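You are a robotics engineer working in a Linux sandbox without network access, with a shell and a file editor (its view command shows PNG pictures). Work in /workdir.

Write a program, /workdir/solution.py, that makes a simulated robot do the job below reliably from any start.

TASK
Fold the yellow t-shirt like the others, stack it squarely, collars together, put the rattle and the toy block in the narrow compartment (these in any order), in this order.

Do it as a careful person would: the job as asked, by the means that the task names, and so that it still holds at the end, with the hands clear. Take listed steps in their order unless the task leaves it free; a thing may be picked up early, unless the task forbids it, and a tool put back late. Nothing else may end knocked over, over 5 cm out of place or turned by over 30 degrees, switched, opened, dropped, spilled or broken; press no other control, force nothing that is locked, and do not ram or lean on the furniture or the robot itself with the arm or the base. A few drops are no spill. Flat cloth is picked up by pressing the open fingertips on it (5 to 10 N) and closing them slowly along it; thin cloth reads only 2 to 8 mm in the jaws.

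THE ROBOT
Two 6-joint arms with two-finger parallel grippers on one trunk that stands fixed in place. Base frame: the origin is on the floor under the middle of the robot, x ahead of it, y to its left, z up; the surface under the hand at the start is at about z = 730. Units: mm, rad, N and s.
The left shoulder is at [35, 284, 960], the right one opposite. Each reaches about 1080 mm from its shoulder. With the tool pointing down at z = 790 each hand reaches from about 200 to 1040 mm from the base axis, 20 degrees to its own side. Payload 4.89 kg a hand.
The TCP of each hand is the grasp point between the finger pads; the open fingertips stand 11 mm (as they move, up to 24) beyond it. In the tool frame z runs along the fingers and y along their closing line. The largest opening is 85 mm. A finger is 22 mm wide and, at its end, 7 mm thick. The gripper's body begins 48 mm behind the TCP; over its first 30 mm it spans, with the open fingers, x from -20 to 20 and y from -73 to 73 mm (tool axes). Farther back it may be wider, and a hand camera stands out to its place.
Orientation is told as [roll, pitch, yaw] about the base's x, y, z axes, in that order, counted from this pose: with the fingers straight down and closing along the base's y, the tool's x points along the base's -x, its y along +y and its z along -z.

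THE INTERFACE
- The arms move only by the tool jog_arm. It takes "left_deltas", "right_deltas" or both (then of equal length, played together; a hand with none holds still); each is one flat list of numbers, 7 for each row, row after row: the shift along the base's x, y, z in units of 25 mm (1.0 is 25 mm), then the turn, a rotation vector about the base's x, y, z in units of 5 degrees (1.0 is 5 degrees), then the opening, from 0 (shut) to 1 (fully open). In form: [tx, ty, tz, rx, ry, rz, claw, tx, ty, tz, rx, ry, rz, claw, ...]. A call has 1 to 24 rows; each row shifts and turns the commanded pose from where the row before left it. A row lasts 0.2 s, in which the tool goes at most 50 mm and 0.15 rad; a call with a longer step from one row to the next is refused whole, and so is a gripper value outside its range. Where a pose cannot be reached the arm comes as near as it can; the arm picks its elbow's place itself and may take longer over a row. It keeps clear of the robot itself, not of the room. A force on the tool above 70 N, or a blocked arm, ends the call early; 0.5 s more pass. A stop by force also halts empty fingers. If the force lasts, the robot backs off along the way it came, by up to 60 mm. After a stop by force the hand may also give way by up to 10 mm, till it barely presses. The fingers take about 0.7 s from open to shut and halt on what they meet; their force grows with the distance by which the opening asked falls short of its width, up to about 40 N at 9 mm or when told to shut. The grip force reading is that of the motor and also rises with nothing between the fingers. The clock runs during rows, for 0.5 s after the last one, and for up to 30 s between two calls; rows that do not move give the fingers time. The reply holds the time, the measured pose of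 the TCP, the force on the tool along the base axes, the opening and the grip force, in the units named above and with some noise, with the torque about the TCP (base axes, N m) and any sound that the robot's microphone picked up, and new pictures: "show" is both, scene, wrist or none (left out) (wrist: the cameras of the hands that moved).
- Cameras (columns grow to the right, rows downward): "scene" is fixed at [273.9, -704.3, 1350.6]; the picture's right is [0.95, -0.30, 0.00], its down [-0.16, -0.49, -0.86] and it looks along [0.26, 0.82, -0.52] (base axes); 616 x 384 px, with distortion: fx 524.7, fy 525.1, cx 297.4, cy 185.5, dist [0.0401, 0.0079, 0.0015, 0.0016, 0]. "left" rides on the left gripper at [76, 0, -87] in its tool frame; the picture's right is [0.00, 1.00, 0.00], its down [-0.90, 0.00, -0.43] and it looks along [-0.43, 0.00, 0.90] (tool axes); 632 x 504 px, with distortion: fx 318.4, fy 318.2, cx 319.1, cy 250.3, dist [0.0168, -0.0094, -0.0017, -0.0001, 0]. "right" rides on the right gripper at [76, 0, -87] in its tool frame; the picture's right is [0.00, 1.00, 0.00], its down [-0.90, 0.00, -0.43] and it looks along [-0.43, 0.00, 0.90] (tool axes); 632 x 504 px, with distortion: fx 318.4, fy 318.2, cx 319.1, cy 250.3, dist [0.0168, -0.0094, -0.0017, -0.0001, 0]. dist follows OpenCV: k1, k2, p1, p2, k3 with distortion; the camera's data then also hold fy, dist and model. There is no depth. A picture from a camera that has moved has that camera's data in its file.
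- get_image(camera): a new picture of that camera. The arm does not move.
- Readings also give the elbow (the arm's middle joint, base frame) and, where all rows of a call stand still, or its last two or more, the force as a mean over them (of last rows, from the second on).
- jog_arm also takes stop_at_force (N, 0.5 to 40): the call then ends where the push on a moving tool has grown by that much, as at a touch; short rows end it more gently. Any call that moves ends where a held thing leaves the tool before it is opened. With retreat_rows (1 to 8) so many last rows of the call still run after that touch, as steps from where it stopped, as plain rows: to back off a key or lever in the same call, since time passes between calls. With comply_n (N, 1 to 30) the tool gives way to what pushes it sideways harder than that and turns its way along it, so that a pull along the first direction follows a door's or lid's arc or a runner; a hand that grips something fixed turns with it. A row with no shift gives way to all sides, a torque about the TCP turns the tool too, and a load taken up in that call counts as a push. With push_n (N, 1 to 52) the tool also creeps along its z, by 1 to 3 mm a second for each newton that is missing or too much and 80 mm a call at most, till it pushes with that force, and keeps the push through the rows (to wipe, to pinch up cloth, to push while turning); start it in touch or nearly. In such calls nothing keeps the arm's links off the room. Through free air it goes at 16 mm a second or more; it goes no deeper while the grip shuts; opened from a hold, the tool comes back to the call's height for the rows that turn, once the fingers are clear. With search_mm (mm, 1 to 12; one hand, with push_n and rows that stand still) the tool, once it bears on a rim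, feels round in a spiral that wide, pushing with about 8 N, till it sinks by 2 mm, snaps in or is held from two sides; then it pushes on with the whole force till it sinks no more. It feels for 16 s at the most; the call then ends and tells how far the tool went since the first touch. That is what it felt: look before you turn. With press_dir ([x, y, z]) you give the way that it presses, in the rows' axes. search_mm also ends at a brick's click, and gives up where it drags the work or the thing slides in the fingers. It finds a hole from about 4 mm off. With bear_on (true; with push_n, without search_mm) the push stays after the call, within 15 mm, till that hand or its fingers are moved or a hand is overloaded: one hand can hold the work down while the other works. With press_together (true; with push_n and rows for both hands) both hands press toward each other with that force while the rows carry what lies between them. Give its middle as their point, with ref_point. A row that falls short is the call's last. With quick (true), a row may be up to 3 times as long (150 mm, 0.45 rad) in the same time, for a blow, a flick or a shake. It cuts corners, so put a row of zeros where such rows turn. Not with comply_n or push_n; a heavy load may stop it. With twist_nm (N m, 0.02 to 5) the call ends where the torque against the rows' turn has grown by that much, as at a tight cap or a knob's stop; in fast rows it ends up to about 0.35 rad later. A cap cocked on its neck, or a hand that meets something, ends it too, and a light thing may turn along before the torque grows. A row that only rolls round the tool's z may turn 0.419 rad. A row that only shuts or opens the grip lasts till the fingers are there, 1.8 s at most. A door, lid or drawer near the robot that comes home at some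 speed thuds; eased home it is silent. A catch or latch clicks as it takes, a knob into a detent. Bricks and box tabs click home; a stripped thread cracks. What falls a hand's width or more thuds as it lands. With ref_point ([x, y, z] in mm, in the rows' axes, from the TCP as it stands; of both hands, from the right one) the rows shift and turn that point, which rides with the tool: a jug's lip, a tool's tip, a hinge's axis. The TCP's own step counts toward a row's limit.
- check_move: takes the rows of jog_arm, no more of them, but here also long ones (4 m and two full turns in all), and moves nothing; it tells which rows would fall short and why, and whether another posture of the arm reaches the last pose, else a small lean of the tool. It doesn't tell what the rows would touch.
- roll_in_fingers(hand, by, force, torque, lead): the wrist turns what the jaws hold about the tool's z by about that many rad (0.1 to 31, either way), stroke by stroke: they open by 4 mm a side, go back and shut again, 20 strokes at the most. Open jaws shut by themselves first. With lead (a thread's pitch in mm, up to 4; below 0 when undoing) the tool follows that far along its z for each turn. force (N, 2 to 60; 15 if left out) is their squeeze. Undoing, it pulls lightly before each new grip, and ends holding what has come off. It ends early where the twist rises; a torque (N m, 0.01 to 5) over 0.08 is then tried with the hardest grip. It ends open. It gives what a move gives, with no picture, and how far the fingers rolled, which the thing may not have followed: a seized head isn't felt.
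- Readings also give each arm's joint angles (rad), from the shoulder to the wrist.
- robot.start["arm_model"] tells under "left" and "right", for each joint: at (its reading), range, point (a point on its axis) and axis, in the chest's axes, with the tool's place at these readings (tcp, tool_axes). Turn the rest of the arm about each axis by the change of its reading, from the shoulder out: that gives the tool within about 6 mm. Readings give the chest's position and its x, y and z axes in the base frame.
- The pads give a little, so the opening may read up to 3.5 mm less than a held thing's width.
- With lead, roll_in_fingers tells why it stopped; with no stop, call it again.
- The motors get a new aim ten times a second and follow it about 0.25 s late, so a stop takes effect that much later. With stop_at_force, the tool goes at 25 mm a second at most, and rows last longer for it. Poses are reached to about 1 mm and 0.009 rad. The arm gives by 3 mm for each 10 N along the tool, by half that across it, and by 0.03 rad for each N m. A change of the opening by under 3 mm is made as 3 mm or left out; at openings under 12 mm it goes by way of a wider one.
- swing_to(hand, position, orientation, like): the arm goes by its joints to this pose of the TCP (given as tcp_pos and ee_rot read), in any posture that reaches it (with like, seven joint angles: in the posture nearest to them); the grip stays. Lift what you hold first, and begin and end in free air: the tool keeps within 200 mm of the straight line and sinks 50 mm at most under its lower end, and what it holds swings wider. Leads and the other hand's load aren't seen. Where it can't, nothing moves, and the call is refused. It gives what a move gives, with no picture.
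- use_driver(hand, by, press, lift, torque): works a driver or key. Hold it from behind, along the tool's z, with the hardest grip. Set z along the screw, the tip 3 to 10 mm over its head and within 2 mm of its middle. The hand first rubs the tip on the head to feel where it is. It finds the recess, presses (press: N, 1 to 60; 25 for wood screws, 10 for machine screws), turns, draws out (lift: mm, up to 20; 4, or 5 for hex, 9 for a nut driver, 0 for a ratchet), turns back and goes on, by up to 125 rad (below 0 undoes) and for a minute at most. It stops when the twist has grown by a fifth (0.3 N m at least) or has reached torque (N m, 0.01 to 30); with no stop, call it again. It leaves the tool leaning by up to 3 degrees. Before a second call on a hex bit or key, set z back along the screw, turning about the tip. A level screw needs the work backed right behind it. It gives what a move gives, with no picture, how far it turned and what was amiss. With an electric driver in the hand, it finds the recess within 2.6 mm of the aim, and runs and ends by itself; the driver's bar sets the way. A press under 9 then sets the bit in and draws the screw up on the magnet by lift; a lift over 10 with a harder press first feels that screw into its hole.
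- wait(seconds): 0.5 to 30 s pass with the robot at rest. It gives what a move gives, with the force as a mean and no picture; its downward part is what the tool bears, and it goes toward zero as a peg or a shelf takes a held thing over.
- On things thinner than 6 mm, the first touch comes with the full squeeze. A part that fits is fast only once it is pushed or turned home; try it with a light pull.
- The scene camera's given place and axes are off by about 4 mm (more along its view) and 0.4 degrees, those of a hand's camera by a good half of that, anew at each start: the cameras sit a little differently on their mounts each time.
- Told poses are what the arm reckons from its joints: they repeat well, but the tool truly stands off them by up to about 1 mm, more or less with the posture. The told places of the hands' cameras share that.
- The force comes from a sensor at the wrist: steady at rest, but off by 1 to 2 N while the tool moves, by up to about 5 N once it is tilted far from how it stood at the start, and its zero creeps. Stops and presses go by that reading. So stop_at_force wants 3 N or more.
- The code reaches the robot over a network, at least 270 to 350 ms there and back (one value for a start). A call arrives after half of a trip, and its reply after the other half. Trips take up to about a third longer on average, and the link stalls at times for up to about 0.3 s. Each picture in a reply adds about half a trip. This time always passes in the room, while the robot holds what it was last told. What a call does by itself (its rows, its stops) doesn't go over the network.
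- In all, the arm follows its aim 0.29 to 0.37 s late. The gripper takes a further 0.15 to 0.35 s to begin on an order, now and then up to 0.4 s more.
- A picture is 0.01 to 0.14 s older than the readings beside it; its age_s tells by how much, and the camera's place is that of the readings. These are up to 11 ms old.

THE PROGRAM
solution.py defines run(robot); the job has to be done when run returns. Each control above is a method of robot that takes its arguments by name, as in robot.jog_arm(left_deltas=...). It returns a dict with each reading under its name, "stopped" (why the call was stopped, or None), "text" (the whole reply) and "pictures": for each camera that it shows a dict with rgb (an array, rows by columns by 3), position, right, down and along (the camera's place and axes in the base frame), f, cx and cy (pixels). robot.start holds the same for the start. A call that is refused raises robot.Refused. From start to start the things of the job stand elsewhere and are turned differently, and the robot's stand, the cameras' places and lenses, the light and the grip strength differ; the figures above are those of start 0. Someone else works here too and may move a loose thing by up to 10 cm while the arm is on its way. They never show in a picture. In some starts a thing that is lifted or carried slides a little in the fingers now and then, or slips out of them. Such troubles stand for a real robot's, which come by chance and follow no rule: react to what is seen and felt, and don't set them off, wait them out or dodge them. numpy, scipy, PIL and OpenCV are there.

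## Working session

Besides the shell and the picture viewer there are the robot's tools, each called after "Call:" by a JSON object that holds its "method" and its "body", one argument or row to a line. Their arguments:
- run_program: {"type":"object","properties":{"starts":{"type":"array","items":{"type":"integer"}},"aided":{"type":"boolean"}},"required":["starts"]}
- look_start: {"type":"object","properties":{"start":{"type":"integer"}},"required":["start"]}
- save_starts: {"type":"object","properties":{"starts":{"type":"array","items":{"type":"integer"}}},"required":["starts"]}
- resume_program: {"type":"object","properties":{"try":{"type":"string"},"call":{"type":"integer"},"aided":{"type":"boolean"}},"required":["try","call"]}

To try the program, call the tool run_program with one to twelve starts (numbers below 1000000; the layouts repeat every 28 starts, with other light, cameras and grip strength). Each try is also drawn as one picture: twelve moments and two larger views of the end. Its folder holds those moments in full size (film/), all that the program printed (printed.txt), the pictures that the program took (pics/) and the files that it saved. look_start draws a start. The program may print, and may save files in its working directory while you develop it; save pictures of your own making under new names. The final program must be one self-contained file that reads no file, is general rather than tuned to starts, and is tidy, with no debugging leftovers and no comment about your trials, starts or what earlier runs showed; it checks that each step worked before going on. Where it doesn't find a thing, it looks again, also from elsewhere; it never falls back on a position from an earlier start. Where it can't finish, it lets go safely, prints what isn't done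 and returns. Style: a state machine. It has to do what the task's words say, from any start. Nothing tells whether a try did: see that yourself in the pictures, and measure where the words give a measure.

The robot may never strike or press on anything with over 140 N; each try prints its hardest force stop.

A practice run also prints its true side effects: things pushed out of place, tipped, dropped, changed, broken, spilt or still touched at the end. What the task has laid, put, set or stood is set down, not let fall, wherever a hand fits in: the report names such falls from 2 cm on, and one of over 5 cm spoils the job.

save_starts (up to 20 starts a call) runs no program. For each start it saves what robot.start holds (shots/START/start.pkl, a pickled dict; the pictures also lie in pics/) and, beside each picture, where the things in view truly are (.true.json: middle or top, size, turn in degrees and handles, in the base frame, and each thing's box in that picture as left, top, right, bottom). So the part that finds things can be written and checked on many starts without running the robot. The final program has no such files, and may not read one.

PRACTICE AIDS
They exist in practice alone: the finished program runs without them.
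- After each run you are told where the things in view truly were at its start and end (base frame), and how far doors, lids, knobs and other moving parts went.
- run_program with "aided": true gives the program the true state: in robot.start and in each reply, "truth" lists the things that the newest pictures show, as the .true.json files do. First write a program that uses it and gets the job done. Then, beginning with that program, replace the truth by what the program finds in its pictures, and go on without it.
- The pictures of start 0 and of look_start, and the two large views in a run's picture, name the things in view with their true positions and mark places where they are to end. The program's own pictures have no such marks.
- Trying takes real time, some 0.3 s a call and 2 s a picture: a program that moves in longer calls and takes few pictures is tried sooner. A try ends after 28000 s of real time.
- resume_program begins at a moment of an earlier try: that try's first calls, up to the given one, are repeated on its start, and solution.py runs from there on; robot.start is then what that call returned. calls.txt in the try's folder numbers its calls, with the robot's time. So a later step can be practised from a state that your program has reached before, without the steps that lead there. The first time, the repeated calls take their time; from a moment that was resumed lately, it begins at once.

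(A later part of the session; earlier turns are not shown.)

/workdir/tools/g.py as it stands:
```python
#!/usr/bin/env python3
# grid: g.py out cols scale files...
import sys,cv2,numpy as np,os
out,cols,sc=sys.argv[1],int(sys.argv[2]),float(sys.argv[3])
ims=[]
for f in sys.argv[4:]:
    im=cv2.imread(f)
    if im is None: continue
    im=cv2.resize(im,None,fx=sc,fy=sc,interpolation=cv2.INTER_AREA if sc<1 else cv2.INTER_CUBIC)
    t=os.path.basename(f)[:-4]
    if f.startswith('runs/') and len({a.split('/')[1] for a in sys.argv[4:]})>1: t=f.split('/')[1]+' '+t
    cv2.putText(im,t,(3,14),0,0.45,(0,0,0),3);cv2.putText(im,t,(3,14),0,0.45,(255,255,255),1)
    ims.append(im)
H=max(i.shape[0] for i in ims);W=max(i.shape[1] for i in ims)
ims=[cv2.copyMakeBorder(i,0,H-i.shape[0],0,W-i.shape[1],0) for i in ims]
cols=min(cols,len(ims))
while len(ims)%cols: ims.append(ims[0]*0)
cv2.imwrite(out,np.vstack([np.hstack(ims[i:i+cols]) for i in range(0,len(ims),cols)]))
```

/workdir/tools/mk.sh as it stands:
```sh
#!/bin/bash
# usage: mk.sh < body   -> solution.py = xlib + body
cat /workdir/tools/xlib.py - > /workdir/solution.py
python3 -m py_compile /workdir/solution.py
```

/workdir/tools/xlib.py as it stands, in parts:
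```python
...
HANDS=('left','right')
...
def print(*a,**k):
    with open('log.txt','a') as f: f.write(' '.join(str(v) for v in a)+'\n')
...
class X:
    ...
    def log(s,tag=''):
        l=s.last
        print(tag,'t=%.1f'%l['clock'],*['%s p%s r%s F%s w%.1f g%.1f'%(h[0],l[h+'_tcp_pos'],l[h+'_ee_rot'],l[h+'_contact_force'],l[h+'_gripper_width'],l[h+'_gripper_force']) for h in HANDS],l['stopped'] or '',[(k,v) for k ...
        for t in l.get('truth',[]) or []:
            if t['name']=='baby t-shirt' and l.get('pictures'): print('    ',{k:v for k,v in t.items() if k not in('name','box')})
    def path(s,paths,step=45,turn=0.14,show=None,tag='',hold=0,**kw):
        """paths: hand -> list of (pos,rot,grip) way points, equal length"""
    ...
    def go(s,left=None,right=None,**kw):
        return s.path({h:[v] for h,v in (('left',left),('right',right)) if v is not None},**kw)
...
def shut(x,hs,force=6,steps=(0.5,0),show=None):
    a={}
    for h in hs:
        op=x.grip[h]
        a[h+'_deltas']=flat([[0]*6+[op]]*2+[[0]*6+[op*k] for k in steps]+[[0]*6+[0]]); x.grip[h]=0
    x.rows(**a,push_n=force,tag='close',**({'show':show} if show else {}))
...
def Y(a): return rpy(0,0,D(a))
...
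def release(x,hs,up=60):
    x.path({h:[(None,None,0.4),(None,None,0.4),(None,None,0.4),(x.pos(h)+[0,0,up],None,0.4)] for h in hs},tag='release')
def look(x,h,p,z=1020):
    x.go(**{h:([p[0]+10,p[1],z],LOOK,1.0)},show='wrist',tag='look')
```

Call:
{"method": "run_program", "body": {
  "starts": [2,30,58,86],
  "aided": true
}}

```text
start 2: the program ran to its end; ended at 81 s after 19 calls; force stops 0; side effects: none; picture: runs/008_start2/film.png
truly, at the start (base frame, mm): baby t-shirt middle [414.0, -217.0, 753.0], its own corners (two of the hem, then the upper outer ends) [[456.0, -157.0, 765.0], [474.0, -307.0, 732.0], [320.0, -242.0, 731.0], [437.0, -139.0, 757.0]], the middle of its top edge [452.0, -146.0, 732.0], 25% lying open; rattle middle [708.0, 54.0, 748.0], turned 21.0 degrees; narrow compartment top [714.0, -190.0, 735.0], turned -97.0 degrees; toy block middle [902.0, 224.0, 750.0], turned 135.0 degrees; folded baby t-shirt middle [696.0, -350.0, 765.0], turned -96.0 degrees; folded baby t-shirt middle [693.0, -352.0, 745.0], turned -99.0 degrees; gift tray middle [700.0, -299.0, 743.0], turned -97.0 degrees; square plate middle [650.0, 490.0, 738.0], turned -90.0 degrees; napkin middle [413.0, 498.0, 748.0], its own corners [[438.0, 519.0, 731.0], [476.0, 453.0, 769.0], [411.0, 461.0, 781.0], [396.0, 587.0, 731.0]], 15% lying open; boxwood sprig middle [643.0, 641.0, 798.0], turned -90.0 degrees
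truly, at the end (base frame, mm): baby t-shirt middle [419.0, 61.0, 737.0], its own corners (two of the hem, then the upper outer ends) [[578.0, 178.0, 732.0], [578.0, -66.0, 740.0], [309.0, -123.0, 739.0], [318.0, 249.0, 741.0]], the middle of its top edge [402.0, 62.0, 732.0], 74% lying open; rattle middle [708.0, 54.0, 748.0], turned 21.0 degrees; narrow compartment top [714.0, -190.0, 735.0], turned -97.0 degrees; toy block middle [902.0, 224.0, 750.0], turned 135.0 degrees; napkin middle [413.0, 498.0, 748.0], its own corners [[438.0, 519.0, 731.0], [476.0, 453.0, 769.0], [411.0, 461.0, 781.0], [396.0, 587.0, 731.0]], 15% lying open; walnut block middle [485.0, 708.0, 745.0], turned -90.0 degrees; tealight holder middle [370.0, 750.0, 741.0], turned -90.0 degrees; billy button flower middle [589.0, 673.0, 769.0], turned -90.0 degrees; boxwood sprig middle [643.0, 641.0, 798.0], turned -90.0 degrees; pink spray rose middle [645.0, 703.0, 801.0], turned -90.0 degrees; stem vase middle [590.0, 738.0, 770.0], turned -90.0 degrees; table number middle [645.0, 768.0, 788.0], turned -90.0 degrees; stem rack middle [615.0, 708.0, 745.0], turned -90.0 degrees; square plate middle [650.0, 490.0, 738.0], turned -90.0 degrees

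start 30: the program ran to its end; ended at 80 s after 19 calls; force stops 0; side effects: none; picture: runs/008_start30/film.png
truly, at the start (base frame, mm): baby t-shirt middle [414.0, -218.0, 753.0], its own corners (two of the hem, then the upper outer ends) [[456.0, -157.0, 765.0], [474.0, -308.0, 732.0], [320.0, -242.0, 731.0], [437.0, -139.0, 757.0]], the middle of its top edge [452.0, -147.0, 732.0], 25% lying open; rattle middle [708.0, 53.0, 748.0], turned 21.0 degrees; narrow compartment top [714.0, -190.0, 735.0], turned -97.0 degrees; toy block middle [902.0, 223.0, 750.0], turned 135.0 degrees; folded baby t-shirt middle [696.0, -351.0, 765.0], turned -96.0 degrees; folded baby t-shirt middle [693.0, -353.0, 745.0], turned -99.0 degrees; gift tray middle [700.0, -299.0, 743.0], turned -97.0 degrees; square plate middle [650.0, 490.0, 738.0], turned -90.0 degrees; boxwood sprig middle [643.0, 640.0, 798.0], turned -90.0 degrees; napkin middle [413.0, 498.0, 748.0], its own corners [[439.0, 519.0, 731.0], [476.0, 453.0, 769.0], [411.0, 461.0, 781.0], [396.0, 587.0, 731.0]], 15% lying open
truly, at the end (base frame, mm): baby t-shirt middle [418.0, 61.0, 739.0], its own corners (two of the hem, then the upper outer ends) [[575.0, 183.0, 742.0], [576.0, -67.0, 739.0], [312.0, -120.0, 746.0], [322.0, 249.0, 733.0]], the middle of its top edge [355.0, 67.0, 732.0], 73% lying open; rattle middle [708.0, 53.0, 748.0], turned 21.0 degrees; toy block middle [902.0, 223.0, 750.0], turned 135.0 degrees; napkin middle [413.0, 498.0, 748.0], its own corners [[439.0, 519.0, 731.0], [476.0, 453.0, 769.0], [411.0, 461.0, 781.0], [396.0, 587.0, 731.0]], 15% lying open; boxwood sprig middle [643.0, 640.0, 798.0], turned -90.0 degrees; pink spray rose middle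 [645.0, 703.0, 801.0], turned -90.0 degrees; square plate middle [650.0, 490.0, 738.0], turned -90.0 degrees

start 58: the program ran to its end; ended at 71 s after 19 calls; force stops 0; side effects: none; picture: runs/008_start58/film.png
truly, at the start (base frame, mm): baby t-shirt middle [414.0, -218.0, 753.0], its own corners (two of the hem, then the upper outer ends) [[456.0, -157.0, 765.0], [474.0, -308.0, 732.0], [320.0, -242.0, 731.0], [437.0, -139.0, 757.0]], the middle of its top edge [452.0, -147.0, 732.0], 25% lying open; rattle middle [708.0, 53.0, 748.0], turned 21.0 degrees; narrow compartment top [714.0, -190.0, 735.0], turned -97.0 degrees; toy block middle [902.0, 223.0, 750.0], turned 135.0 degrees; folded baby t-shirt middle [696.0, -351.0, 765.0], turned -96.0 degrees; square plate middle [650.0, 490.0, 738.0], turned -90.0 degrees; gift tray middle [700.0, -299.0, 743.0], turned -97.0 degrees; folded baby t-shirt middle [693.0, -353.0, 745.0], turned -99.0 degrees
truly, at the end (base frame, mm): baby t-shirt middle [416.0, 62.0, 737.0], its own corners (two of the hem, then the upper outer ends) [[569.0, 186.0, 741.0], [573.0, -47.0, 733.0], [315.0, -124.0, 741.0], [327.0, 249.0, 734.0]], the middle of its top edge [400.0, 63.0, 732.0], 72% lying open; rattle middle [708.0, 53.0, 748.0], turned 21.0 degrees; narrow compartment top [714.0, -190.0, 735.0], turned -97.0 degrees; toy block middle [902.0, 223.0, 750.0], turned 135.0 degrees; napkin middle [413.0, 498.0, 748.0], its own corners [[439.0, 519.0, 731.0], [476.0, 453.0, 769.0], [411.0, 461.0, 781.0], [396.0, 587.0, 731.0]], 15% lying open; walnut block middle [485.0, 708.0, 745.0], turned -90.0 degrees; square plate middle [650.0, 490.0, 738.0], turned -90.0 degrees

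start 86: the program ran to its end; ended at 80 s after 19 calls; force stops 0; side effects: none; picture: runs/008_start86/film.png
truly, at the start (base frame, mm): baby t-shirt middle [414.0, -218.0, 753.0], its own corners (two of the hem, then the upper outer ends) [[456.0, -157.0, 765.0], [474.0, -308.0, 732.0], [320.0, -242.0, 731.0], [437.0, -139.0, 757.0]], the middle of its top edge [452.0, -147.0, 732.0], 25% lying open; rattle middle [708.0, 53.0, 748.0], turned 21.0 degrees; narrow compartment top [714.0, -190.0, 735.0], turned -97.0 degrees; toy block middle [902.0, 223.0, 750.0], turned 135.0 degrees; folded baby t-shirt middle [696.0, -351.0, 765.0], turned -96.0 degrees; folded baby t-shirt middle [693.0, -353.0, 745.0], turned -99.0 degrees; gift tray middle [700.0, -299.0, 743.0], turned -97.0 degrees; boxwood sprig middle [643.0, 640.0, 798.0], turned -90.0 degrees; napkin middle [413.0, 498.0, 748.0], its own corners [[439.0, 519.0, 731.0], [476.0, 453.0, 769.0], [411.0, 461.0, 781.0], [396.0, 587.0, 731.0]], 15% lying open; pink spray rose middle [645.0, 703.0, 801.0], turned -90.0 degrees; billy button flower middle [590.0, 673.0, 769.0], turned -90.0 degrees; walnut block middle [485.0, 708.0, 745.0], turned -90.0 degrees; tealight holder middle [370.0, 750.0, 741.0], turned -90.0 degrees; stem vase middle [590.0, 738.0, 770.0], turned -90.0 degrees; stem rack middle [615.0, 708.0, 745.0], turned -90.0 degrees; square plate middle [650.0, 490.0, 738.0], turned -90.0 degrees
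truly, at the end (base frame, mm): baby t-shirt middle [421.0, 58.0, 740.0], its own corners (two of the hem, then the upper outer ends) [[575.0, 179.0, 741.0], [574.0, -67.0, 741.0], [307.0, -115.0, 740.0], [317.0, 243.0, 736.0]], the middle of its top edge [357.0, 54.0, 732.0], 70% lying open; rattle middle [708.0, 53.0, 748.0], turned 21.0 degrees; narrow compartment top [714.0, -190.0, 735.0], turned -97.0 degrees; toy block middle [902.0, 223.0, 750.0], turned 135.0 degrees; napkin middle [413.0, 498.0, 748.0], its own corners [[439.0, 519.0, 731.0], [476.0, 453.0, 769.0], [411.0, 461.0, 781.0], [396.0, 587.0, 731.0]], 15% lying open; square plate middle [650.0, 490.0, 738.0], turned -90.0 degrees
```

```bash
cd /workdir; ls runs/008_start2/pics | grep png | tr '\n' ' '; F=""; for s in 2 30 58 86; do P=runs/008_start$s/pics; F="$F $(ls $P/*left.png | sed -n 2p) $(ls $P/*right.png | sed -n '3p;5p')"; done; tools/top.py tmp/a.png 733 260 630 -220 320 1 $F; grep -A0 close runs/008_start*/log.txt | sed 's/ r\[[^]]*\]//g' | cut -c1-220
```

```text
000_left.png 000_right.png 000_scene.png 010_left.png 015_left.png 015_right.png 015_scene.png 019_right.png 024_left.png 024_right.png 024_scene.png 029_right.png runs/008_start2/log.txt:close t=13.4 l p[379.9, 620.1, 1050.1] F[0.7, -0.3, 0.3] w85.3 g0.0 r p[474.6, -302.1, 756.6] F[0.7, 0.6, 5.3] w2.3 g33.6  [] [38s]
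--
runs/008_start2/log.txt:close t=39.0 l p[484.8, 183.2, 756.1] F[-0.6, -0.9, 5.9] w3.9 g5.6 r p[430.3, -189.7, 770.7] F[0.0, 0.3, 0.0] w2.3 g33.8  [] [148s]
--
runs/008_start2/log.txt:close t=62.9 l p[577.4, 250.4, 762.7] F[-0.8, -0.6, 0.9] w3.9 g6.0 r p[340.7, -32.5, 756.8] F[1.1, -0.4, 5.5] w4.4 g4.2  [] [261s]
--
runs/008_start30/log.txt:close t=17.2 l p[379.9, 620.1, 1050.7] F[-0.2, -0.1, 0.1] w85.1 g0.0 r p[474.2, -302.6, 756.2] F[-0.8, 0.1, 5.7] w2.9 g8.2  [] [51s]
--
runs/008_start30/log.txt:close t=42.7 l p[492.0, 184.0, 756.6] F[-0.9, 0.4, 5.5] w4.0 g7.6 r p[429.8, -190.3, 771.0] F[-0.3, 0.2, -0.2] w2.9 g8.1  [] [158s]
--
runs/008_start30/log.txt:close t=61.9 l p[577.4, 250.0, 762.7] F[-0.2, -0.1, -0.2] w4.0 g6.9 r p[337.5, -30.9, 756.1] F[0.0, -1.2, 5.6] w2.9 g34.8  [] [249s]
--
runs/008_start58/log.txt:close t=13.4 l p[379.4, 620.0, 1049.6] F[0.0, -1.0, 0.7] w85.3 g0.1 r p[474.1, -303.2, 755.8] F[0.6, 0.6, 5.7] w2.3 g35.4  [] [33s]
--
runs/008_start58/log.txt:close t=34.3 l p[492.5, 186.6, 756.6] F[-0.9, 0.0, 7.8] w3.1 g36.3 r p[429.7, -189.9, 771.0] F[0.0, -0.4, -0.1] w2.1 g36.0  [] [116s]
--
runs/008_start58/log.txt:close t=52.9 l p[577.8, 250.1, 762.7] F[-0.7, -0.6, 0.3] w3.1 g36.0 r p[338.2, -28.8, 755.6] F[0.3, -1.7, 6.2] w2.9 g35.8  [] [211s]
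--
runs/008_start86/log.txt:close t=12.2 l p[379.8, 620.3, 1050.0] F[0.3, -0.3, 0.3] w85.2 g0.1 r p[473.8, -302.8, 756.2] F[1.7, -0.2, 5.2] w2.4 g36.6  [] [34s]
--
runs/008_start86/log.txt:close t=42.1 l p[478.4, 178.3, 756.2] F[-0.2, 0.6, 6.3] w3.1 g6.5 r p[429.5, -190.0, 771.0] F[-0.1, 0.7, -0.6] w2.4 g36.7  [] [164s]
--
runs/008_start86/log.txt:close t=61.7 l p[577.9, 250.3, 761.9] F[-0.4, -0.1, 0.2] w3.1 g6.5 r p[338.0, -33.9, 755.7] F[0.3, -1.1, 5.4] w3.1 g36.9  [] [272s]
```

View /workdir/tmp/a.png

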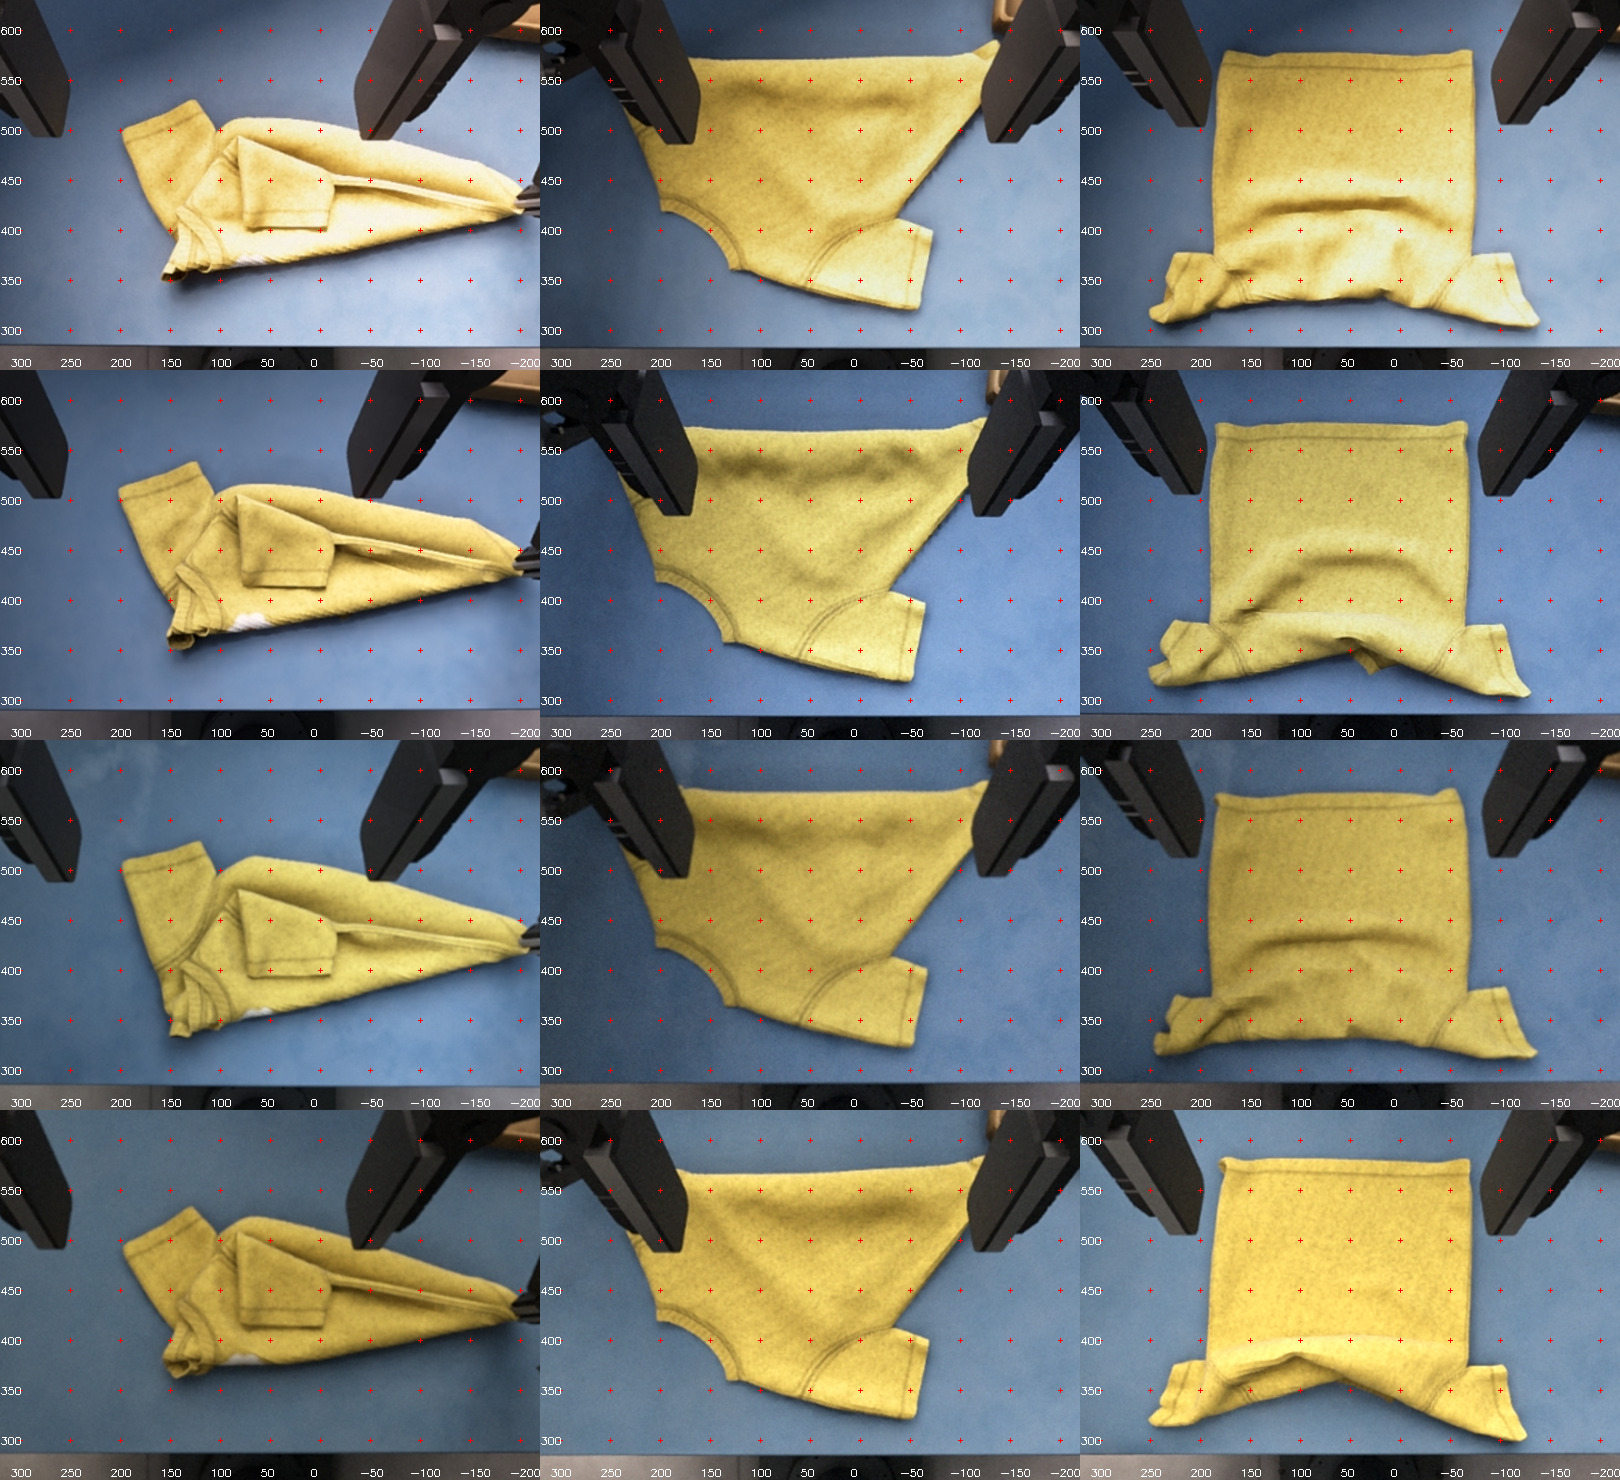

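```bash
cd /workdir; cat >> tools/xlib.py <<'E'
def arc(a,b,h,n=6,zend=762,r0=None,r1=None):
    a=np.array(a[:2],float);b=np.array(b[:2],float);out=[]
    for i in range(1,n+1):
        t=i/n;p=a+(b-a)*(1-math.cos(math.pi*t))/2
        r=None if r1 is None else Rot.from_rotvec((r1*r0.inv()).as_rotvec()*t)*r0
        out.append(([p[0],p[1],756+(zend-756)*t+h*math.sin(math.pi*t)],r))
    return out
E
tools/mk.sh <<'E'
def run(robot):
    x=X(robot)
    F=288; yc=110
    x.path({'left':[([566,164,820],Y(-45),0.35),([566,164,760],)],'right':[([566,-58,820],Y(45),0.35),([566,-58,760],)]})
    shut(x,HANDS)
    x.path({'left':[([500,164,900],),([F+30,yc+112,1110],Y(-45))],'right':[([500,-58,900],),([F+30,yc-112,1110],Y(45))]},hold=4,show='scene')
    x.path({'left':[([F+30,yc+112,1050],),([F+290,yc+112,790],),([F+340,yc+112,762],)],'right':[([F+30,yc-112,1050],),([F+290,yc-112,790],),([F+340,yc-112,762],)]},step=35)
    release(x,['left','right'])
    x.go(right=([450,-300,1000],Y(0)))
    look(x,'left',[480,yc],1060)
E
```

```text
(no output)
```

Call:
{"method": "resume_program", "body": {
  "try": "runs/008_start2",
  "call": 19,
  "aided": true
}}

```text
start 2: the program ran to its end; ended at 109 s after 7 calls; force stops 0; side effects: none; picture: runs/009_start2/film.png
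truly, at the start (base frame, mm): baby t-shirt middle [414.0, -217.0, 753.0], its own corners (two of the hem, then the upper outer ends) [[456.0, -157.0, 765.0], [474.0, -307.0, 732.0], [320.0, -242.0, 731.0], [437.0, -139.0, 757.0]], the middle of its top edge [452.0, -146.0, 732.0], 25% lying open; rattle middle [708.0, 54.0, 748.0], turned 21.0 degrees; narrow compartment top [714.0, -190.0, 735.0], turned -97.0 degrees; toy block middle [902.0, 224.0, 750.0], turned 135.0 degrees; folded baby t-shirt middle [696.0, -350.0, 765.0], turned -96.0 degrees; folded baby t-shirt middle [693.0, -352.0, 745.0], turned -99.0 degrees; gift tray middle [700.0, -299.0, 743.0], turned -97.0 degrees; square plate middle [650.0, 490.0, 738.0], turned -90.0 degrees; napkin middle [413.0, 498.0, 748.0], its own corners [[438.0, 519.0, 731.0], [476.0, 453.0, 769.0], [411.0, 461.0, 781.0], [396.0, 587.0, 731.0]], 15% lying open; boxwood sprig middle [643.0, 641.0, 798.0], turned -90.0 degrees
truly, at the end (base frame, mm): baby t-shirt middle [470.0, 110.0, 735.0], its own corners (two of the hem, then the upper outer ends) [[633.0, 221.0, 734.0], [642.0, -13.0, 732.0], [417.0, -57.0, 731.0], [383.0, 280.0, 731.0]], the middle of its top edge [315.0, 111.0, 732.0], 93% lying open; rattle middle [708.0, 54.0, 748.0], turned 21.0 degrees; narrow compartment top [714.0, -190.0, 735.0], turned -97.0 degrees; toy block middle [902.0, 224.0, 750.0], turned 135.0 degrees; folded baby t-shirt middle [696.0, -350.0, 765.0], turned -96.0 degrees; folded baby t-shirt middle [693.0, -352.0, 745.0], turned -99.0 degrees; gift tray middle [700.0, -299.0, 743.0], turned -97.0 degrees
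```

```bash
cd /workdir; R=runs/009_start2; cat $R/calls.txt | tail -8 | tr '\n' ';'; ls $R/pics | grep png | tr '\n' ' '; sed 's/ r\[[^]]*\]//g' $R/log.txt | cut -c1-200; tools/top.py tmp/a.png 733 270 680 -130 350 2 $(ls $R/pics/*left.png | tail -1); tools/g.py tmp/b.png 2 1 tmp/a.png $(ls $R/pics/*scene.png | tail -1)
```

```text
19 81.0 s jog_arm;20 85.2 s jog_arm;21 92.8 s jog_arm;22 96.8 s jog_arm;23 101.0 s jog_arm;24 103.7 s jog_arm;25 106.5 s jog_arm;26 108.9 s jog_arm;031_right.png 036_scene.png 041_left.png  t=85.2 l p[566.7, 163.7, 760.7] F[0.2, -0.3, 0.3] w29.9 g0.1 r p[566.1, -57.6, 760.6] F[-0.1, -0.4, 0.6] w29.6 g0.1  [] [301s]
close t=92.8 l p[566.5, 163.7, 755.9] F[-0.4, -1.0, 5.2] w3.1 g3.6 r p[566.5, -57.2, 756.5] F[-1.2, 1.6, 5.1] w3.1 g33.4  [] [339s]
 t=96.8 l p[318.0, 222.1, 1107.1] F[-0.5, -1.4, -0.9] w2.1 g33.9 r p[317.8, -2.1, 1107.6] F[0.2, 1.1, -0.9] w3.1 g33.7  [] [355s]
     {'centre': [307.0, 110.0, 932.0], 'corners': [[326.0, -42.0, 836.0], [322.0, 271.0, 838.0], [293.0, 271.0, 827.0], [272.0, -44.0, 829.0]], 'top_z': 1099.0, 'own_corners': [[319.0, 227.0, 1080.0],
 t=101.0 l p[627.5, 222.5, 763.2] F[-0.8, -1.1, 0.2] w2.1 g33.9 r p[627.4, -2.2, 762.7] F[-0.7, 0.9, -0.1] w3.1 g33.8  [] [372s]
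release t=103.7 l p[627.0, 222.5, 823.7] F[-0.4, -0.4, -0.4] w34.1 g0.0 r p[626.9, -2.1, 822.4] F[-0.3, -0.5, -0.9] w34.1 g0.0  [] [380s]
 t=106.5 l p[627.1, 222.2, 823.7] F[-0.2, -0.4, 0.0] w34.1 g0.0 r p[449.9, -299.9, 999.3] F[0.1, 0.0, -0.5] w34.1 g0.1  [] [382s]
look t=108.9 l p[489.9, 110.7, 1059.6] F[-0.9, -0.1, -0.2] w85.3 g0.1 r p[450.1, -300.0, 999.3] F[0.0, 0.2, -0.4] w34.1 g0.1  [] [384s]
     {'centre': [470.0, 110.0, 735.0], 'corners': [[373.0, -48.0, 741.0], [642.0, -13.0, 732.0], [640.0, 227.0, 735.0], [378.0, 293.0, 745.0]], 'top_z': 761.0, 'own_corners': [[633.0, 221.0, 734.0], [
```

View /workdir/tmp/b.png

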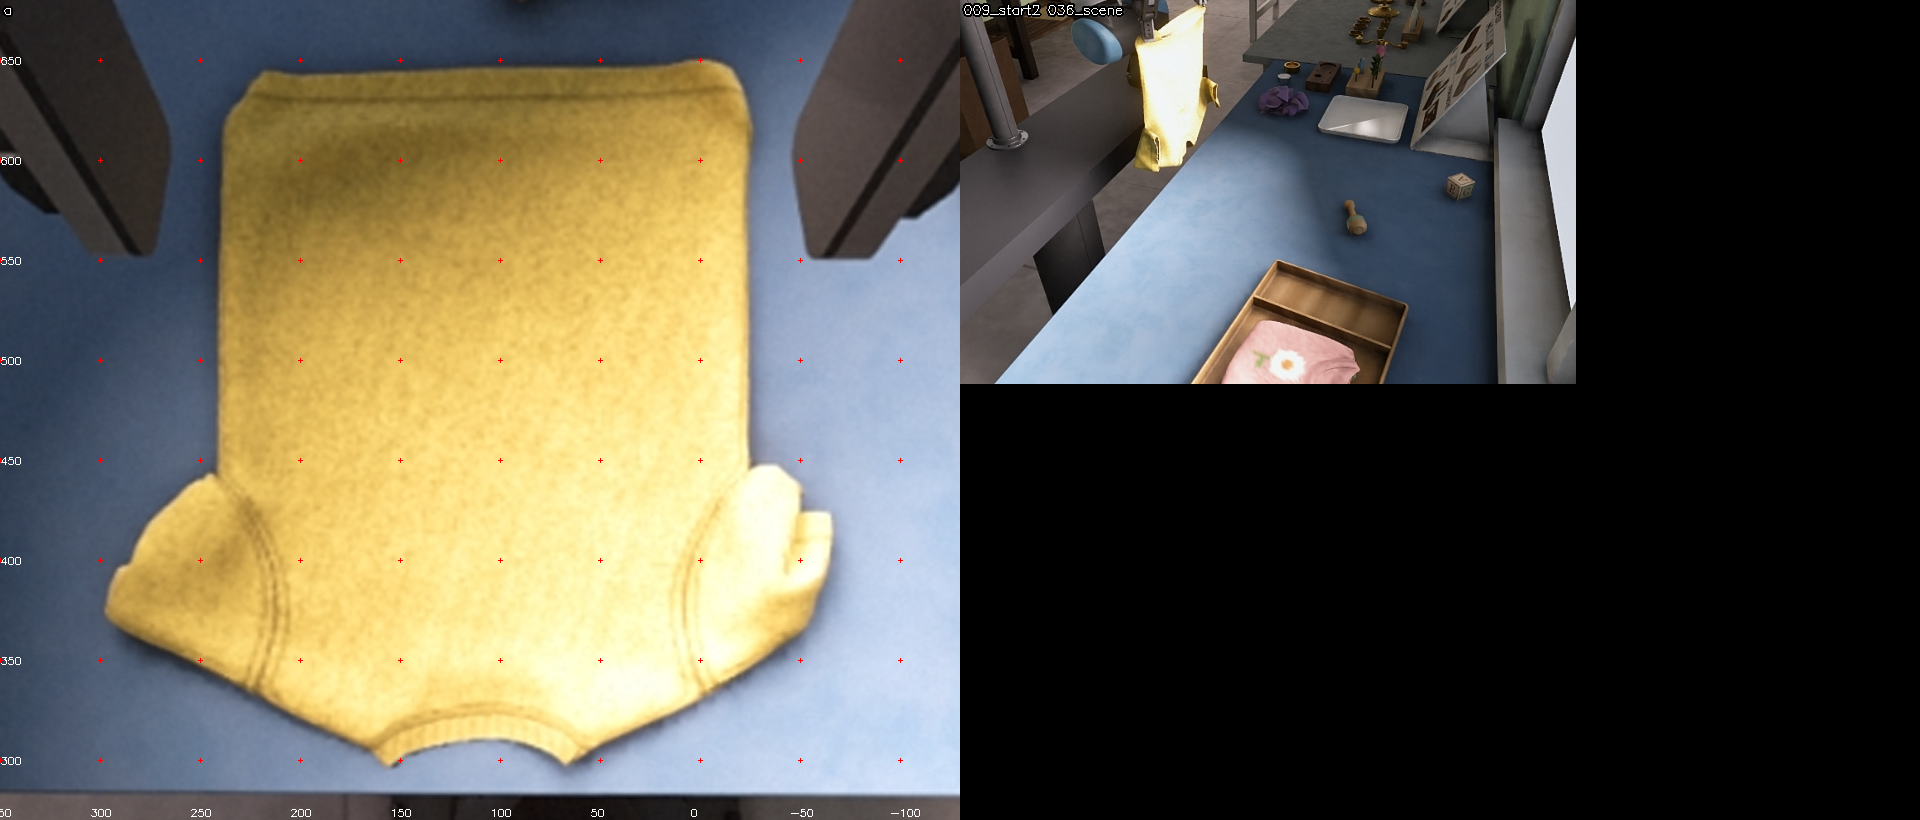

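```bash
cd /workdir; cat >> tools/xlib.py <<'E'
def pinch2(x,P,R,op=0.35,z0=820,z1=760,force=6):
    x.path({h:[([P[h][0],P[h][1],z0],R[h],op),([P[h][0],P[h][1],z1],)] for h in P},tag='above')
    shut(x,list(P),force)
def park(x,h): x.go(**{h:([420,-330 if h=='right' else 520,1000],Y(0))})
E
tools/mk.sh <<'E'
def run(robot):
    x=X(robot)
    yc=108
    x.go(left=([640,300,900],Y(0)))
    x.go(right=([390,150,900],Y(0)))
    P={'left':[622,226],'right':[398,268]}
    pinch2(x,P,{'left':Y(0),'right':Y(0)})
    x.path({'left':arc(P['left'],[622,128],45,zend=766),'right':arc(P['right'],[398,97],80,zend=768)},show='wrist')
    release(x,HANDS)
    park(x,'right')
    look(x,'left',[480,yc],1060)
    x.go(left=([390,150,900],Y(0)))
    x.go(right=([640,-100,900],Y(0)))
    P={'right':[625,-10],'left':[400,-42]}
    pinch2(x,P,{'left':Y(0),'right':Y(0)})
    x.path({'right':arc(P['right'],[625,88],45,zend=768),'left':arc(P['left'],[400,110],75,zend=774)},show='wrist')
    release(x,HANDS)
    park(x,'right')
    look(x,'left',[480,yc],1060)
E
```

```text
(no output)
```

Call:
{"method": "resume_program", "body": {
  "try": "runs/009_start2",
  "call": 26,
  "aided": true
}}

```text
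start 2: the program ran to its end; ended at 166 s after 16 calls; force stops 0; side effects: none; picture: runs/010_start2/film.png
truly, at the start (base frame, mm): baby t-shirt middle [414.0, -217.0, 753.0], its own corners (two of the hem, then the upper outer ends) [[456.0, -157.0, 765.0], [474.0, -307.0, 732.0], [320.0, -242.0, 731.0], [437.0, -139.0, 757.0]], the middle of its top edge [452.0, -146.0, 732.0], 25% lying open; rattle middle [708.0, 54.0, 748.0], turned 21.0 degrees; narrow compartment top [714.0, -190.0, 735.0], turned -97.0 degrees; toy block middle [902.0, 224.0, 750.0], turned 135.0 degrees; folded baby t-shirt middle [696.0, -350.0, 765.0], turned -96.0 degrees; folded baby t-shirt middle [693.0, -352.0, 745.0], turned -99.0 degrees; gift tray middle [700.0, -299.0, 743.0], turned -97.0 degrees; square plate middle [650.0, 490.0, 738.0], turned -90.0 degrees; napkin middle [413.0, 498.0, 748.0], its own corners [[438.0, 519.0, 731.0], [476.0, 453.0, 769.0], [411.0, 461.0, 781.0], [396.0, 587.0, 731.0]], 15% lying open; boxwood sprig middle [643.0, 641.0, 798.0], turned -90.0 degrees
truly, at the end (base frame, mm): baby t-shirt middle [476.0, 101.0, 739.0], its own corners (two of the hem, then the upper outer ends) [[649.0, 107.0, 745.0], [650.0, 79.0, 748.0], [421.0, 106.0, 760.0], [380.0, 101.0, 743.0]], the middle of its top edge [320.0, 110.0, 732.0], 44% lying open; rattle middle [708.0, 54.0, 748.0], turned 21.0 degrees; narrow compartment top [714.0, -190.0, 735.0], turned -97.0 degrees; toy block middle [902.0, 224.0, 750.0], turned 135.0 degrees; folded baby t-shirt middle [696.0, -350.0, 765.0], turned -96.0 degrees; folded baby t-shirt middle [693.0, -352.0, 745.0], turned -99.0 degrees; gift tray middle [700.0, -299.0, 743.0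], turned -97.0 degrees
```

```bash
cd /workdir; cat > tools/lg.sh <<'E'
#!/bin/bash
grep -v "'centre'" /workdir/runs/$1/log.txt | sed 's/ r\[[^]]*\]//g; s/ \[\] / /; s/ F\[[^,]*,[^,]*,/ Fz[/g' | cut -c1-${2:-170}
E
chmod +x tools/lg.sh; R=runs/010_start2; ls $R/pics | grep png | tr '\n' ' '; tools/lg.sh 010_start2 | grep -v look; tail -1 $R/calls.txt; L=($(ls $R/pics/*left.png)); n=${#L[@]}; tools/top.py tmp/a.png 738 270 680 -100 300 2 ${L[n-3]} ${L[n-1]}
```

```text
044_left.png 051_left.png 051_right.png 055_left.png 062_left.png 062_right.png 066_left.png  t=111.6 l p[640.3, 299.8, 900.9] Fz[ 0.3] w85.3 g0.1 r p[450.2, -300.0, 999.2] Fz[ -0.6] w34.1 g0.0  [93s]
 t=115.0 l p[640.3, 299.8, 900.8] Fz[ 0.3] w85.3 g0.1 r p[389.2, 149.5, 900.6] Fz[ 0.4] w34.1 g0.0  [94s]
above t=117.2 l p[622.4, 225.5, 760.1] Fz[ 0.5] w29.9 g0.1 r p[398.3, 268.4, 760.0] Fz[ -0.1] w29.9 g0.1  [98s]
close t=128.8 l p[622.7, 225.0, 755.7] Fz[ 6.8] w3.6 g5.5 r p[398.1, 268.8, 758.2] Fz[ 4.5] w4.4 g33.6  [156s]
 t=131.1 l p[621.8, 128.4, 763.5] Fz[ 0.8] w3.1 g3.8 r p[398.5, 96.2, 766.3] Fz[ 2.0] w3.6 g33.2  [175s]
release t=134.0 l p[621.3, 128.6, 823.7] Fz[ -0.4] w34.3 g0.0 r p[398.2, 96.1, 825.3] Fz[ -0.7] w34.1 g0.0  [185s]
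 t=137.4 l p[621.3, 128.5, 823.7] Fz[ -0.2] w34.3 g0.0 r p[419.5, -329.2, 1000.3] Fz[ -0.5] w33.5 g0.1  [188s]
 t=142.1 l p[390.1, 149.6, 900.2] Fz[ 0.0] w85.3 g0.1 r p[419.7, -328.9, 1000.2] Fz[ -0.5] w33.5 g0.0  [191s]
 t=144.7 l p[390.2, 149.7, 899.8] Fz[ 0.0] w85.3 g0.0 r p[639.8, -100.2, 899.9] Fz[ -0.4] w33.5 g0.2  [192s]
above t=147.2 l p[400.2, -41.8, 760.1] Fz[ 0.3] w30.4 g0.1 r p[625.7, -10.8, 760.8] Fz[ 0.3] w29.6 g0.0  [195s]
close t=155.0 l p[400.8, -41.5, 756.4] Fz[ 7.3] w5.2 g6.0 r p[625.2, -10.4, 756.9] Fz[ 5.3] w2.1 g31.4  [225s]
 t=157.2 l p[399.3, 110.0, 772.4] Fz[ 0.4] w4.7 g4.7 r p[624.4, 87.8, 765.7] Fz[ 0.4] w1.6 g32.3  [236s]
release t=160.2 l p[399.0, 109.8, 831.9] Fz[ -0.7] w33.5 g0.1 r p[624.3, 87.5, 825.2] Fz[ -0.5] w33.5 g0.1  [248s]
 t=163.6 l p[399.2, 110.0, 831.7] Fz[ -0.7] w33.5 g0.1 r p[420.7, -329.5, 1000.3] Fz[ -0.5] w33.5 g0.1  [252s]
42 165.8 s jog_arm
```

View /workdir/tmp/a.png

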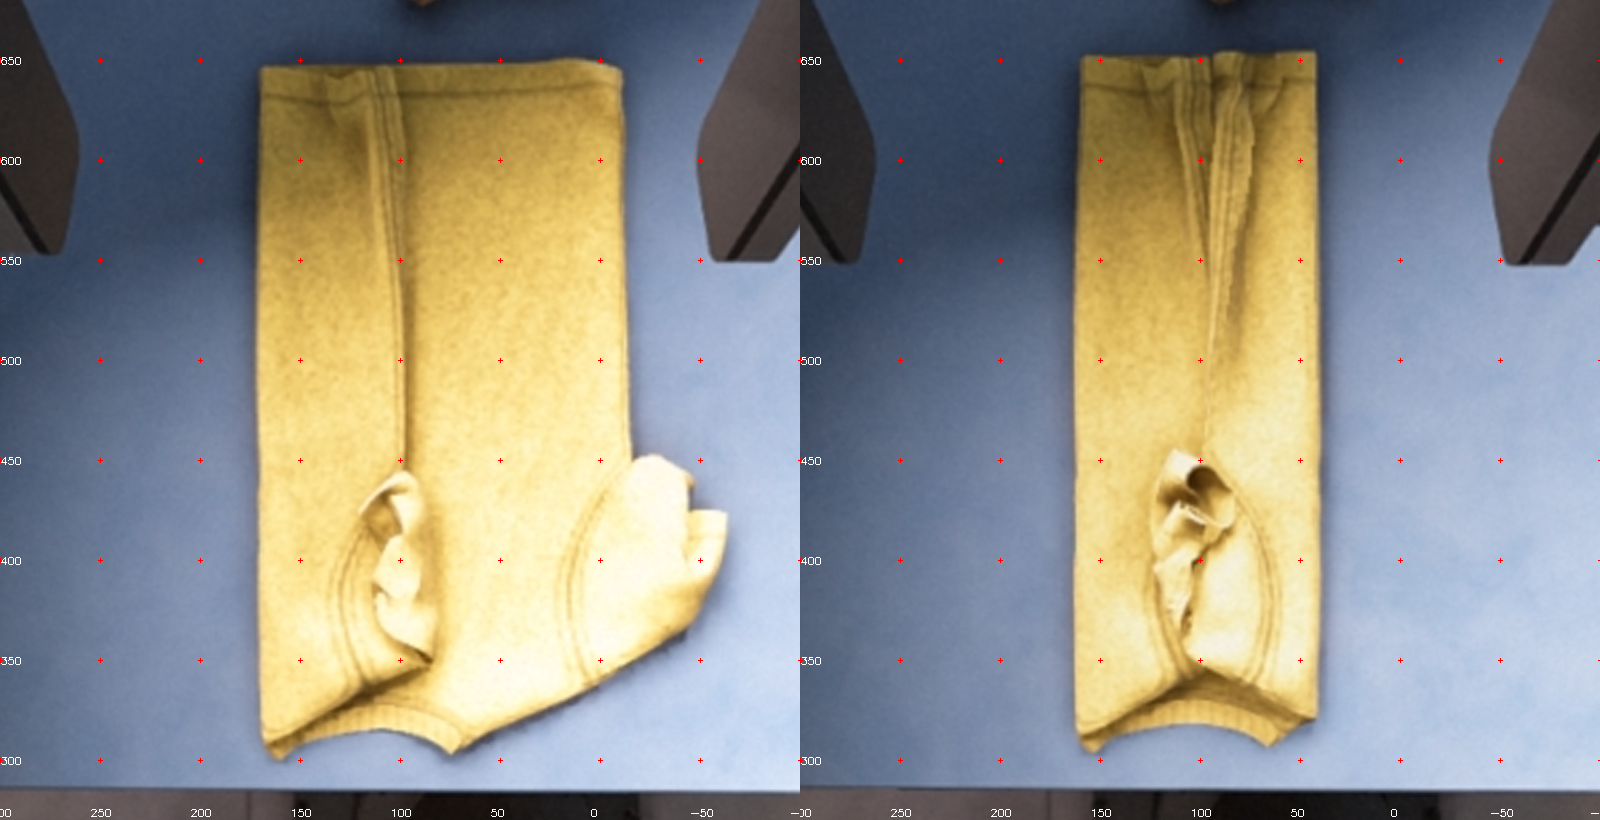

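```bash
cd /workdir; sed -n 10,14p runs/008_start2/calls.txt; tools/lg.sh 008_start2 | sed -n 9,13p | cut -c1-30; sed -i 's/+\[\[0\]\*6+\[op\*k\] for k in steps\]+\[\[0\]\*6+\[0\]\])/+[[0]*6+[op*k] for k in steps])/' tools/xlib.py; tools/mk.sh <<'E'
def run(robot):
    x=X(robot)
    F=288; yc=100
    release(x,['left'])
    P={'left':[478,208],'right':[360,68]}
    pinch2(x,P,{'left':Y(-158+180),'right':Y(78)})
    x.path({'left':[([478,208,820],),([500,190,950],Y(-10)),([F+360,yc+90,1110],Y(-25))],'right':[([365,68,820],),([450,20,950],Y(90)),([F+360,yc-90,1110],Y(115))]},hold=3,show='scene')
    x.path({'left':[([F+360,yc+90,1080],),([F+110,yc+90,800],),([F+45,yc+90,762],)],'right':[([F+360,yc-90,1080],),([F+110,yc-90,800],),([F+45,yc-90,762],)]},step=35)
    release(x,HANDS)
    park(x,'right')
    look(x,'left',[480,yc],1060)
E
python3 - <<'E'
import numpy as np
from scipy.spatial.transform import Rotation as R
for a in (22,78,-25,115): print(a,R.from_euler('z',a,degrees=True).apply([0,1,0]).round(2))
E
```

```text
10 47.0 s jog_arm
11 49.6 s jog_arm
12 52.1 s jog_arm
13 55.1 s jog_arm
14 62.9 s jog_arm
 t=42.9 l p[327.4, 249.5, 1058
 t=47.0 l p[577.5, 250.4, 762.
release t=49.6 l p[577.4, 250.
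look t=52.1 l p[577.3, 250.5, 
above t=55.1 l p[577.4, 250.5,
22 [-0.37  0.93  0.  ]
78 [-0.98  0.21  0.  ]
-25 [0.42 0.91 0.  ]
115 [-0.91 -0.42  0.  ]
```

```bash
cd /workdir; tools/mk.sh <<'E'
def run(robot):
    x=X(robot)
    F=288; yc=100
    release(x,['left'])
    P={'left':[478,208],'right':[360,68]}
    x.go(left=([520,260,850],Y(-158)),right=([380,20,900],Y(78)))
    pinch2(x,P,{'left':Y(-158),'right':Y(78)})
    x.path({'left':[([478,208,820],),([500,190,950],Y(-135)),([F+360,yc+90,1110],Y(-114))],'right':[([365,68,820],),([450,20,950],Y(96)),([F+360,yc-90,1110],Y(115))]},hold=3,show='scene')
    x.path({'left':[([F+360,yc+90,1080],),([F+110,yc+90,800],),([F+45,yc+90,762],)],'right':[([F+360,yc-90,1080],),([F+110,yc-90,800],),([F+45,yc-90,762],)]},step=35)
    release(x,HANDS)
    x.go(left=([400,300,950],Y(-60)),right=([400,-200,950],Y(60)))
    park(x,'right')
    look(x,'left',[480,yc],1060)
E
```

```text
(no output)
```

Call:
{"method": "resume_program", "body": {
  "try": "runs/008_start2",
  "call": 12,
  "aided": true
}}

```text
start 2: the program ran to its end; ended at 87 s after 10 calls; force stops 0; side effects: none; picture: runs/011_start2/film.png
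truly, at the start (base frame, mm): baby t-shirt middle [414.0, -217.0, 753.0], its own corners (two of the hem, then the upper outer ends) [[456.0, -157.0, 765.0], [474.0, -307.0, 732.0], [320.0, -242.0, 731.0], [437.0, -139.0, 757.0]], the middle of its top edge [452.0, -146.0, 732.0], 25% lying open; rattle middle [708.0, 54.0, 748.0], turned 21.0 degrees; narrow compartment top [714.0, -190.0, 735.0], turned -97.0 degrees; toy block middle [902.0, 224.0, 750.0], turned 135.0 degrees; folded baby t-shirt middle [696.0, -350.0, 765.0], turned -96.0 degrees; folded baby t-shirt middle [693.0, -352.0, 745.0], turned -99.0 degrees; gift tray middle [700.0, -299.0, 743.0], turned -97.0 degrees; square plate middle [650.0, 490.0, 738.0], turned -90.0 degrees; napkin middle [413.0, 498.0, 748.0], its own corners [[438.0, 519.0, 731.0], [476.0, 453.0, 769.0], [411.0, 461.0, 781.0], [396.0, 587.0, 731.0]], 15% lying open; boxwood sprig middle [643.0, 641.0, 798.0], turned -90.0 degrees
truly, at the end (base frame, mm): baby t-shirt middle [461.0, 98.0, 734.0], its own corners (two of the hem, then the upper outer ends) [[640.0, 207.0, 747.0], [635.0, -29.0, 744.0], [378.0, -94.0, 736.0], [376.0, 225.0, 731.0]], the middle of its top edge [303.0, 106.0, 732.0], 93% lying open; rattle middle [708.0, 54.0, 748.0], turned 21.0 degrees; narrow compartment top [714.0, -190.0, 735.0], turned -97.0 degrees; toy block middle [902.0, 224.0, 750.0], turned 135.0 degrees; folded baby t-shirt middle [696.0, -350.0, 765.0], turned -96.0 degrees; folded baby t-shirt middle [693.0, -352.0, 745.0], turned -99.0 degrees; gift tray middle [700.0, -299.0, 743.0], turned -97.0 degrees
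```

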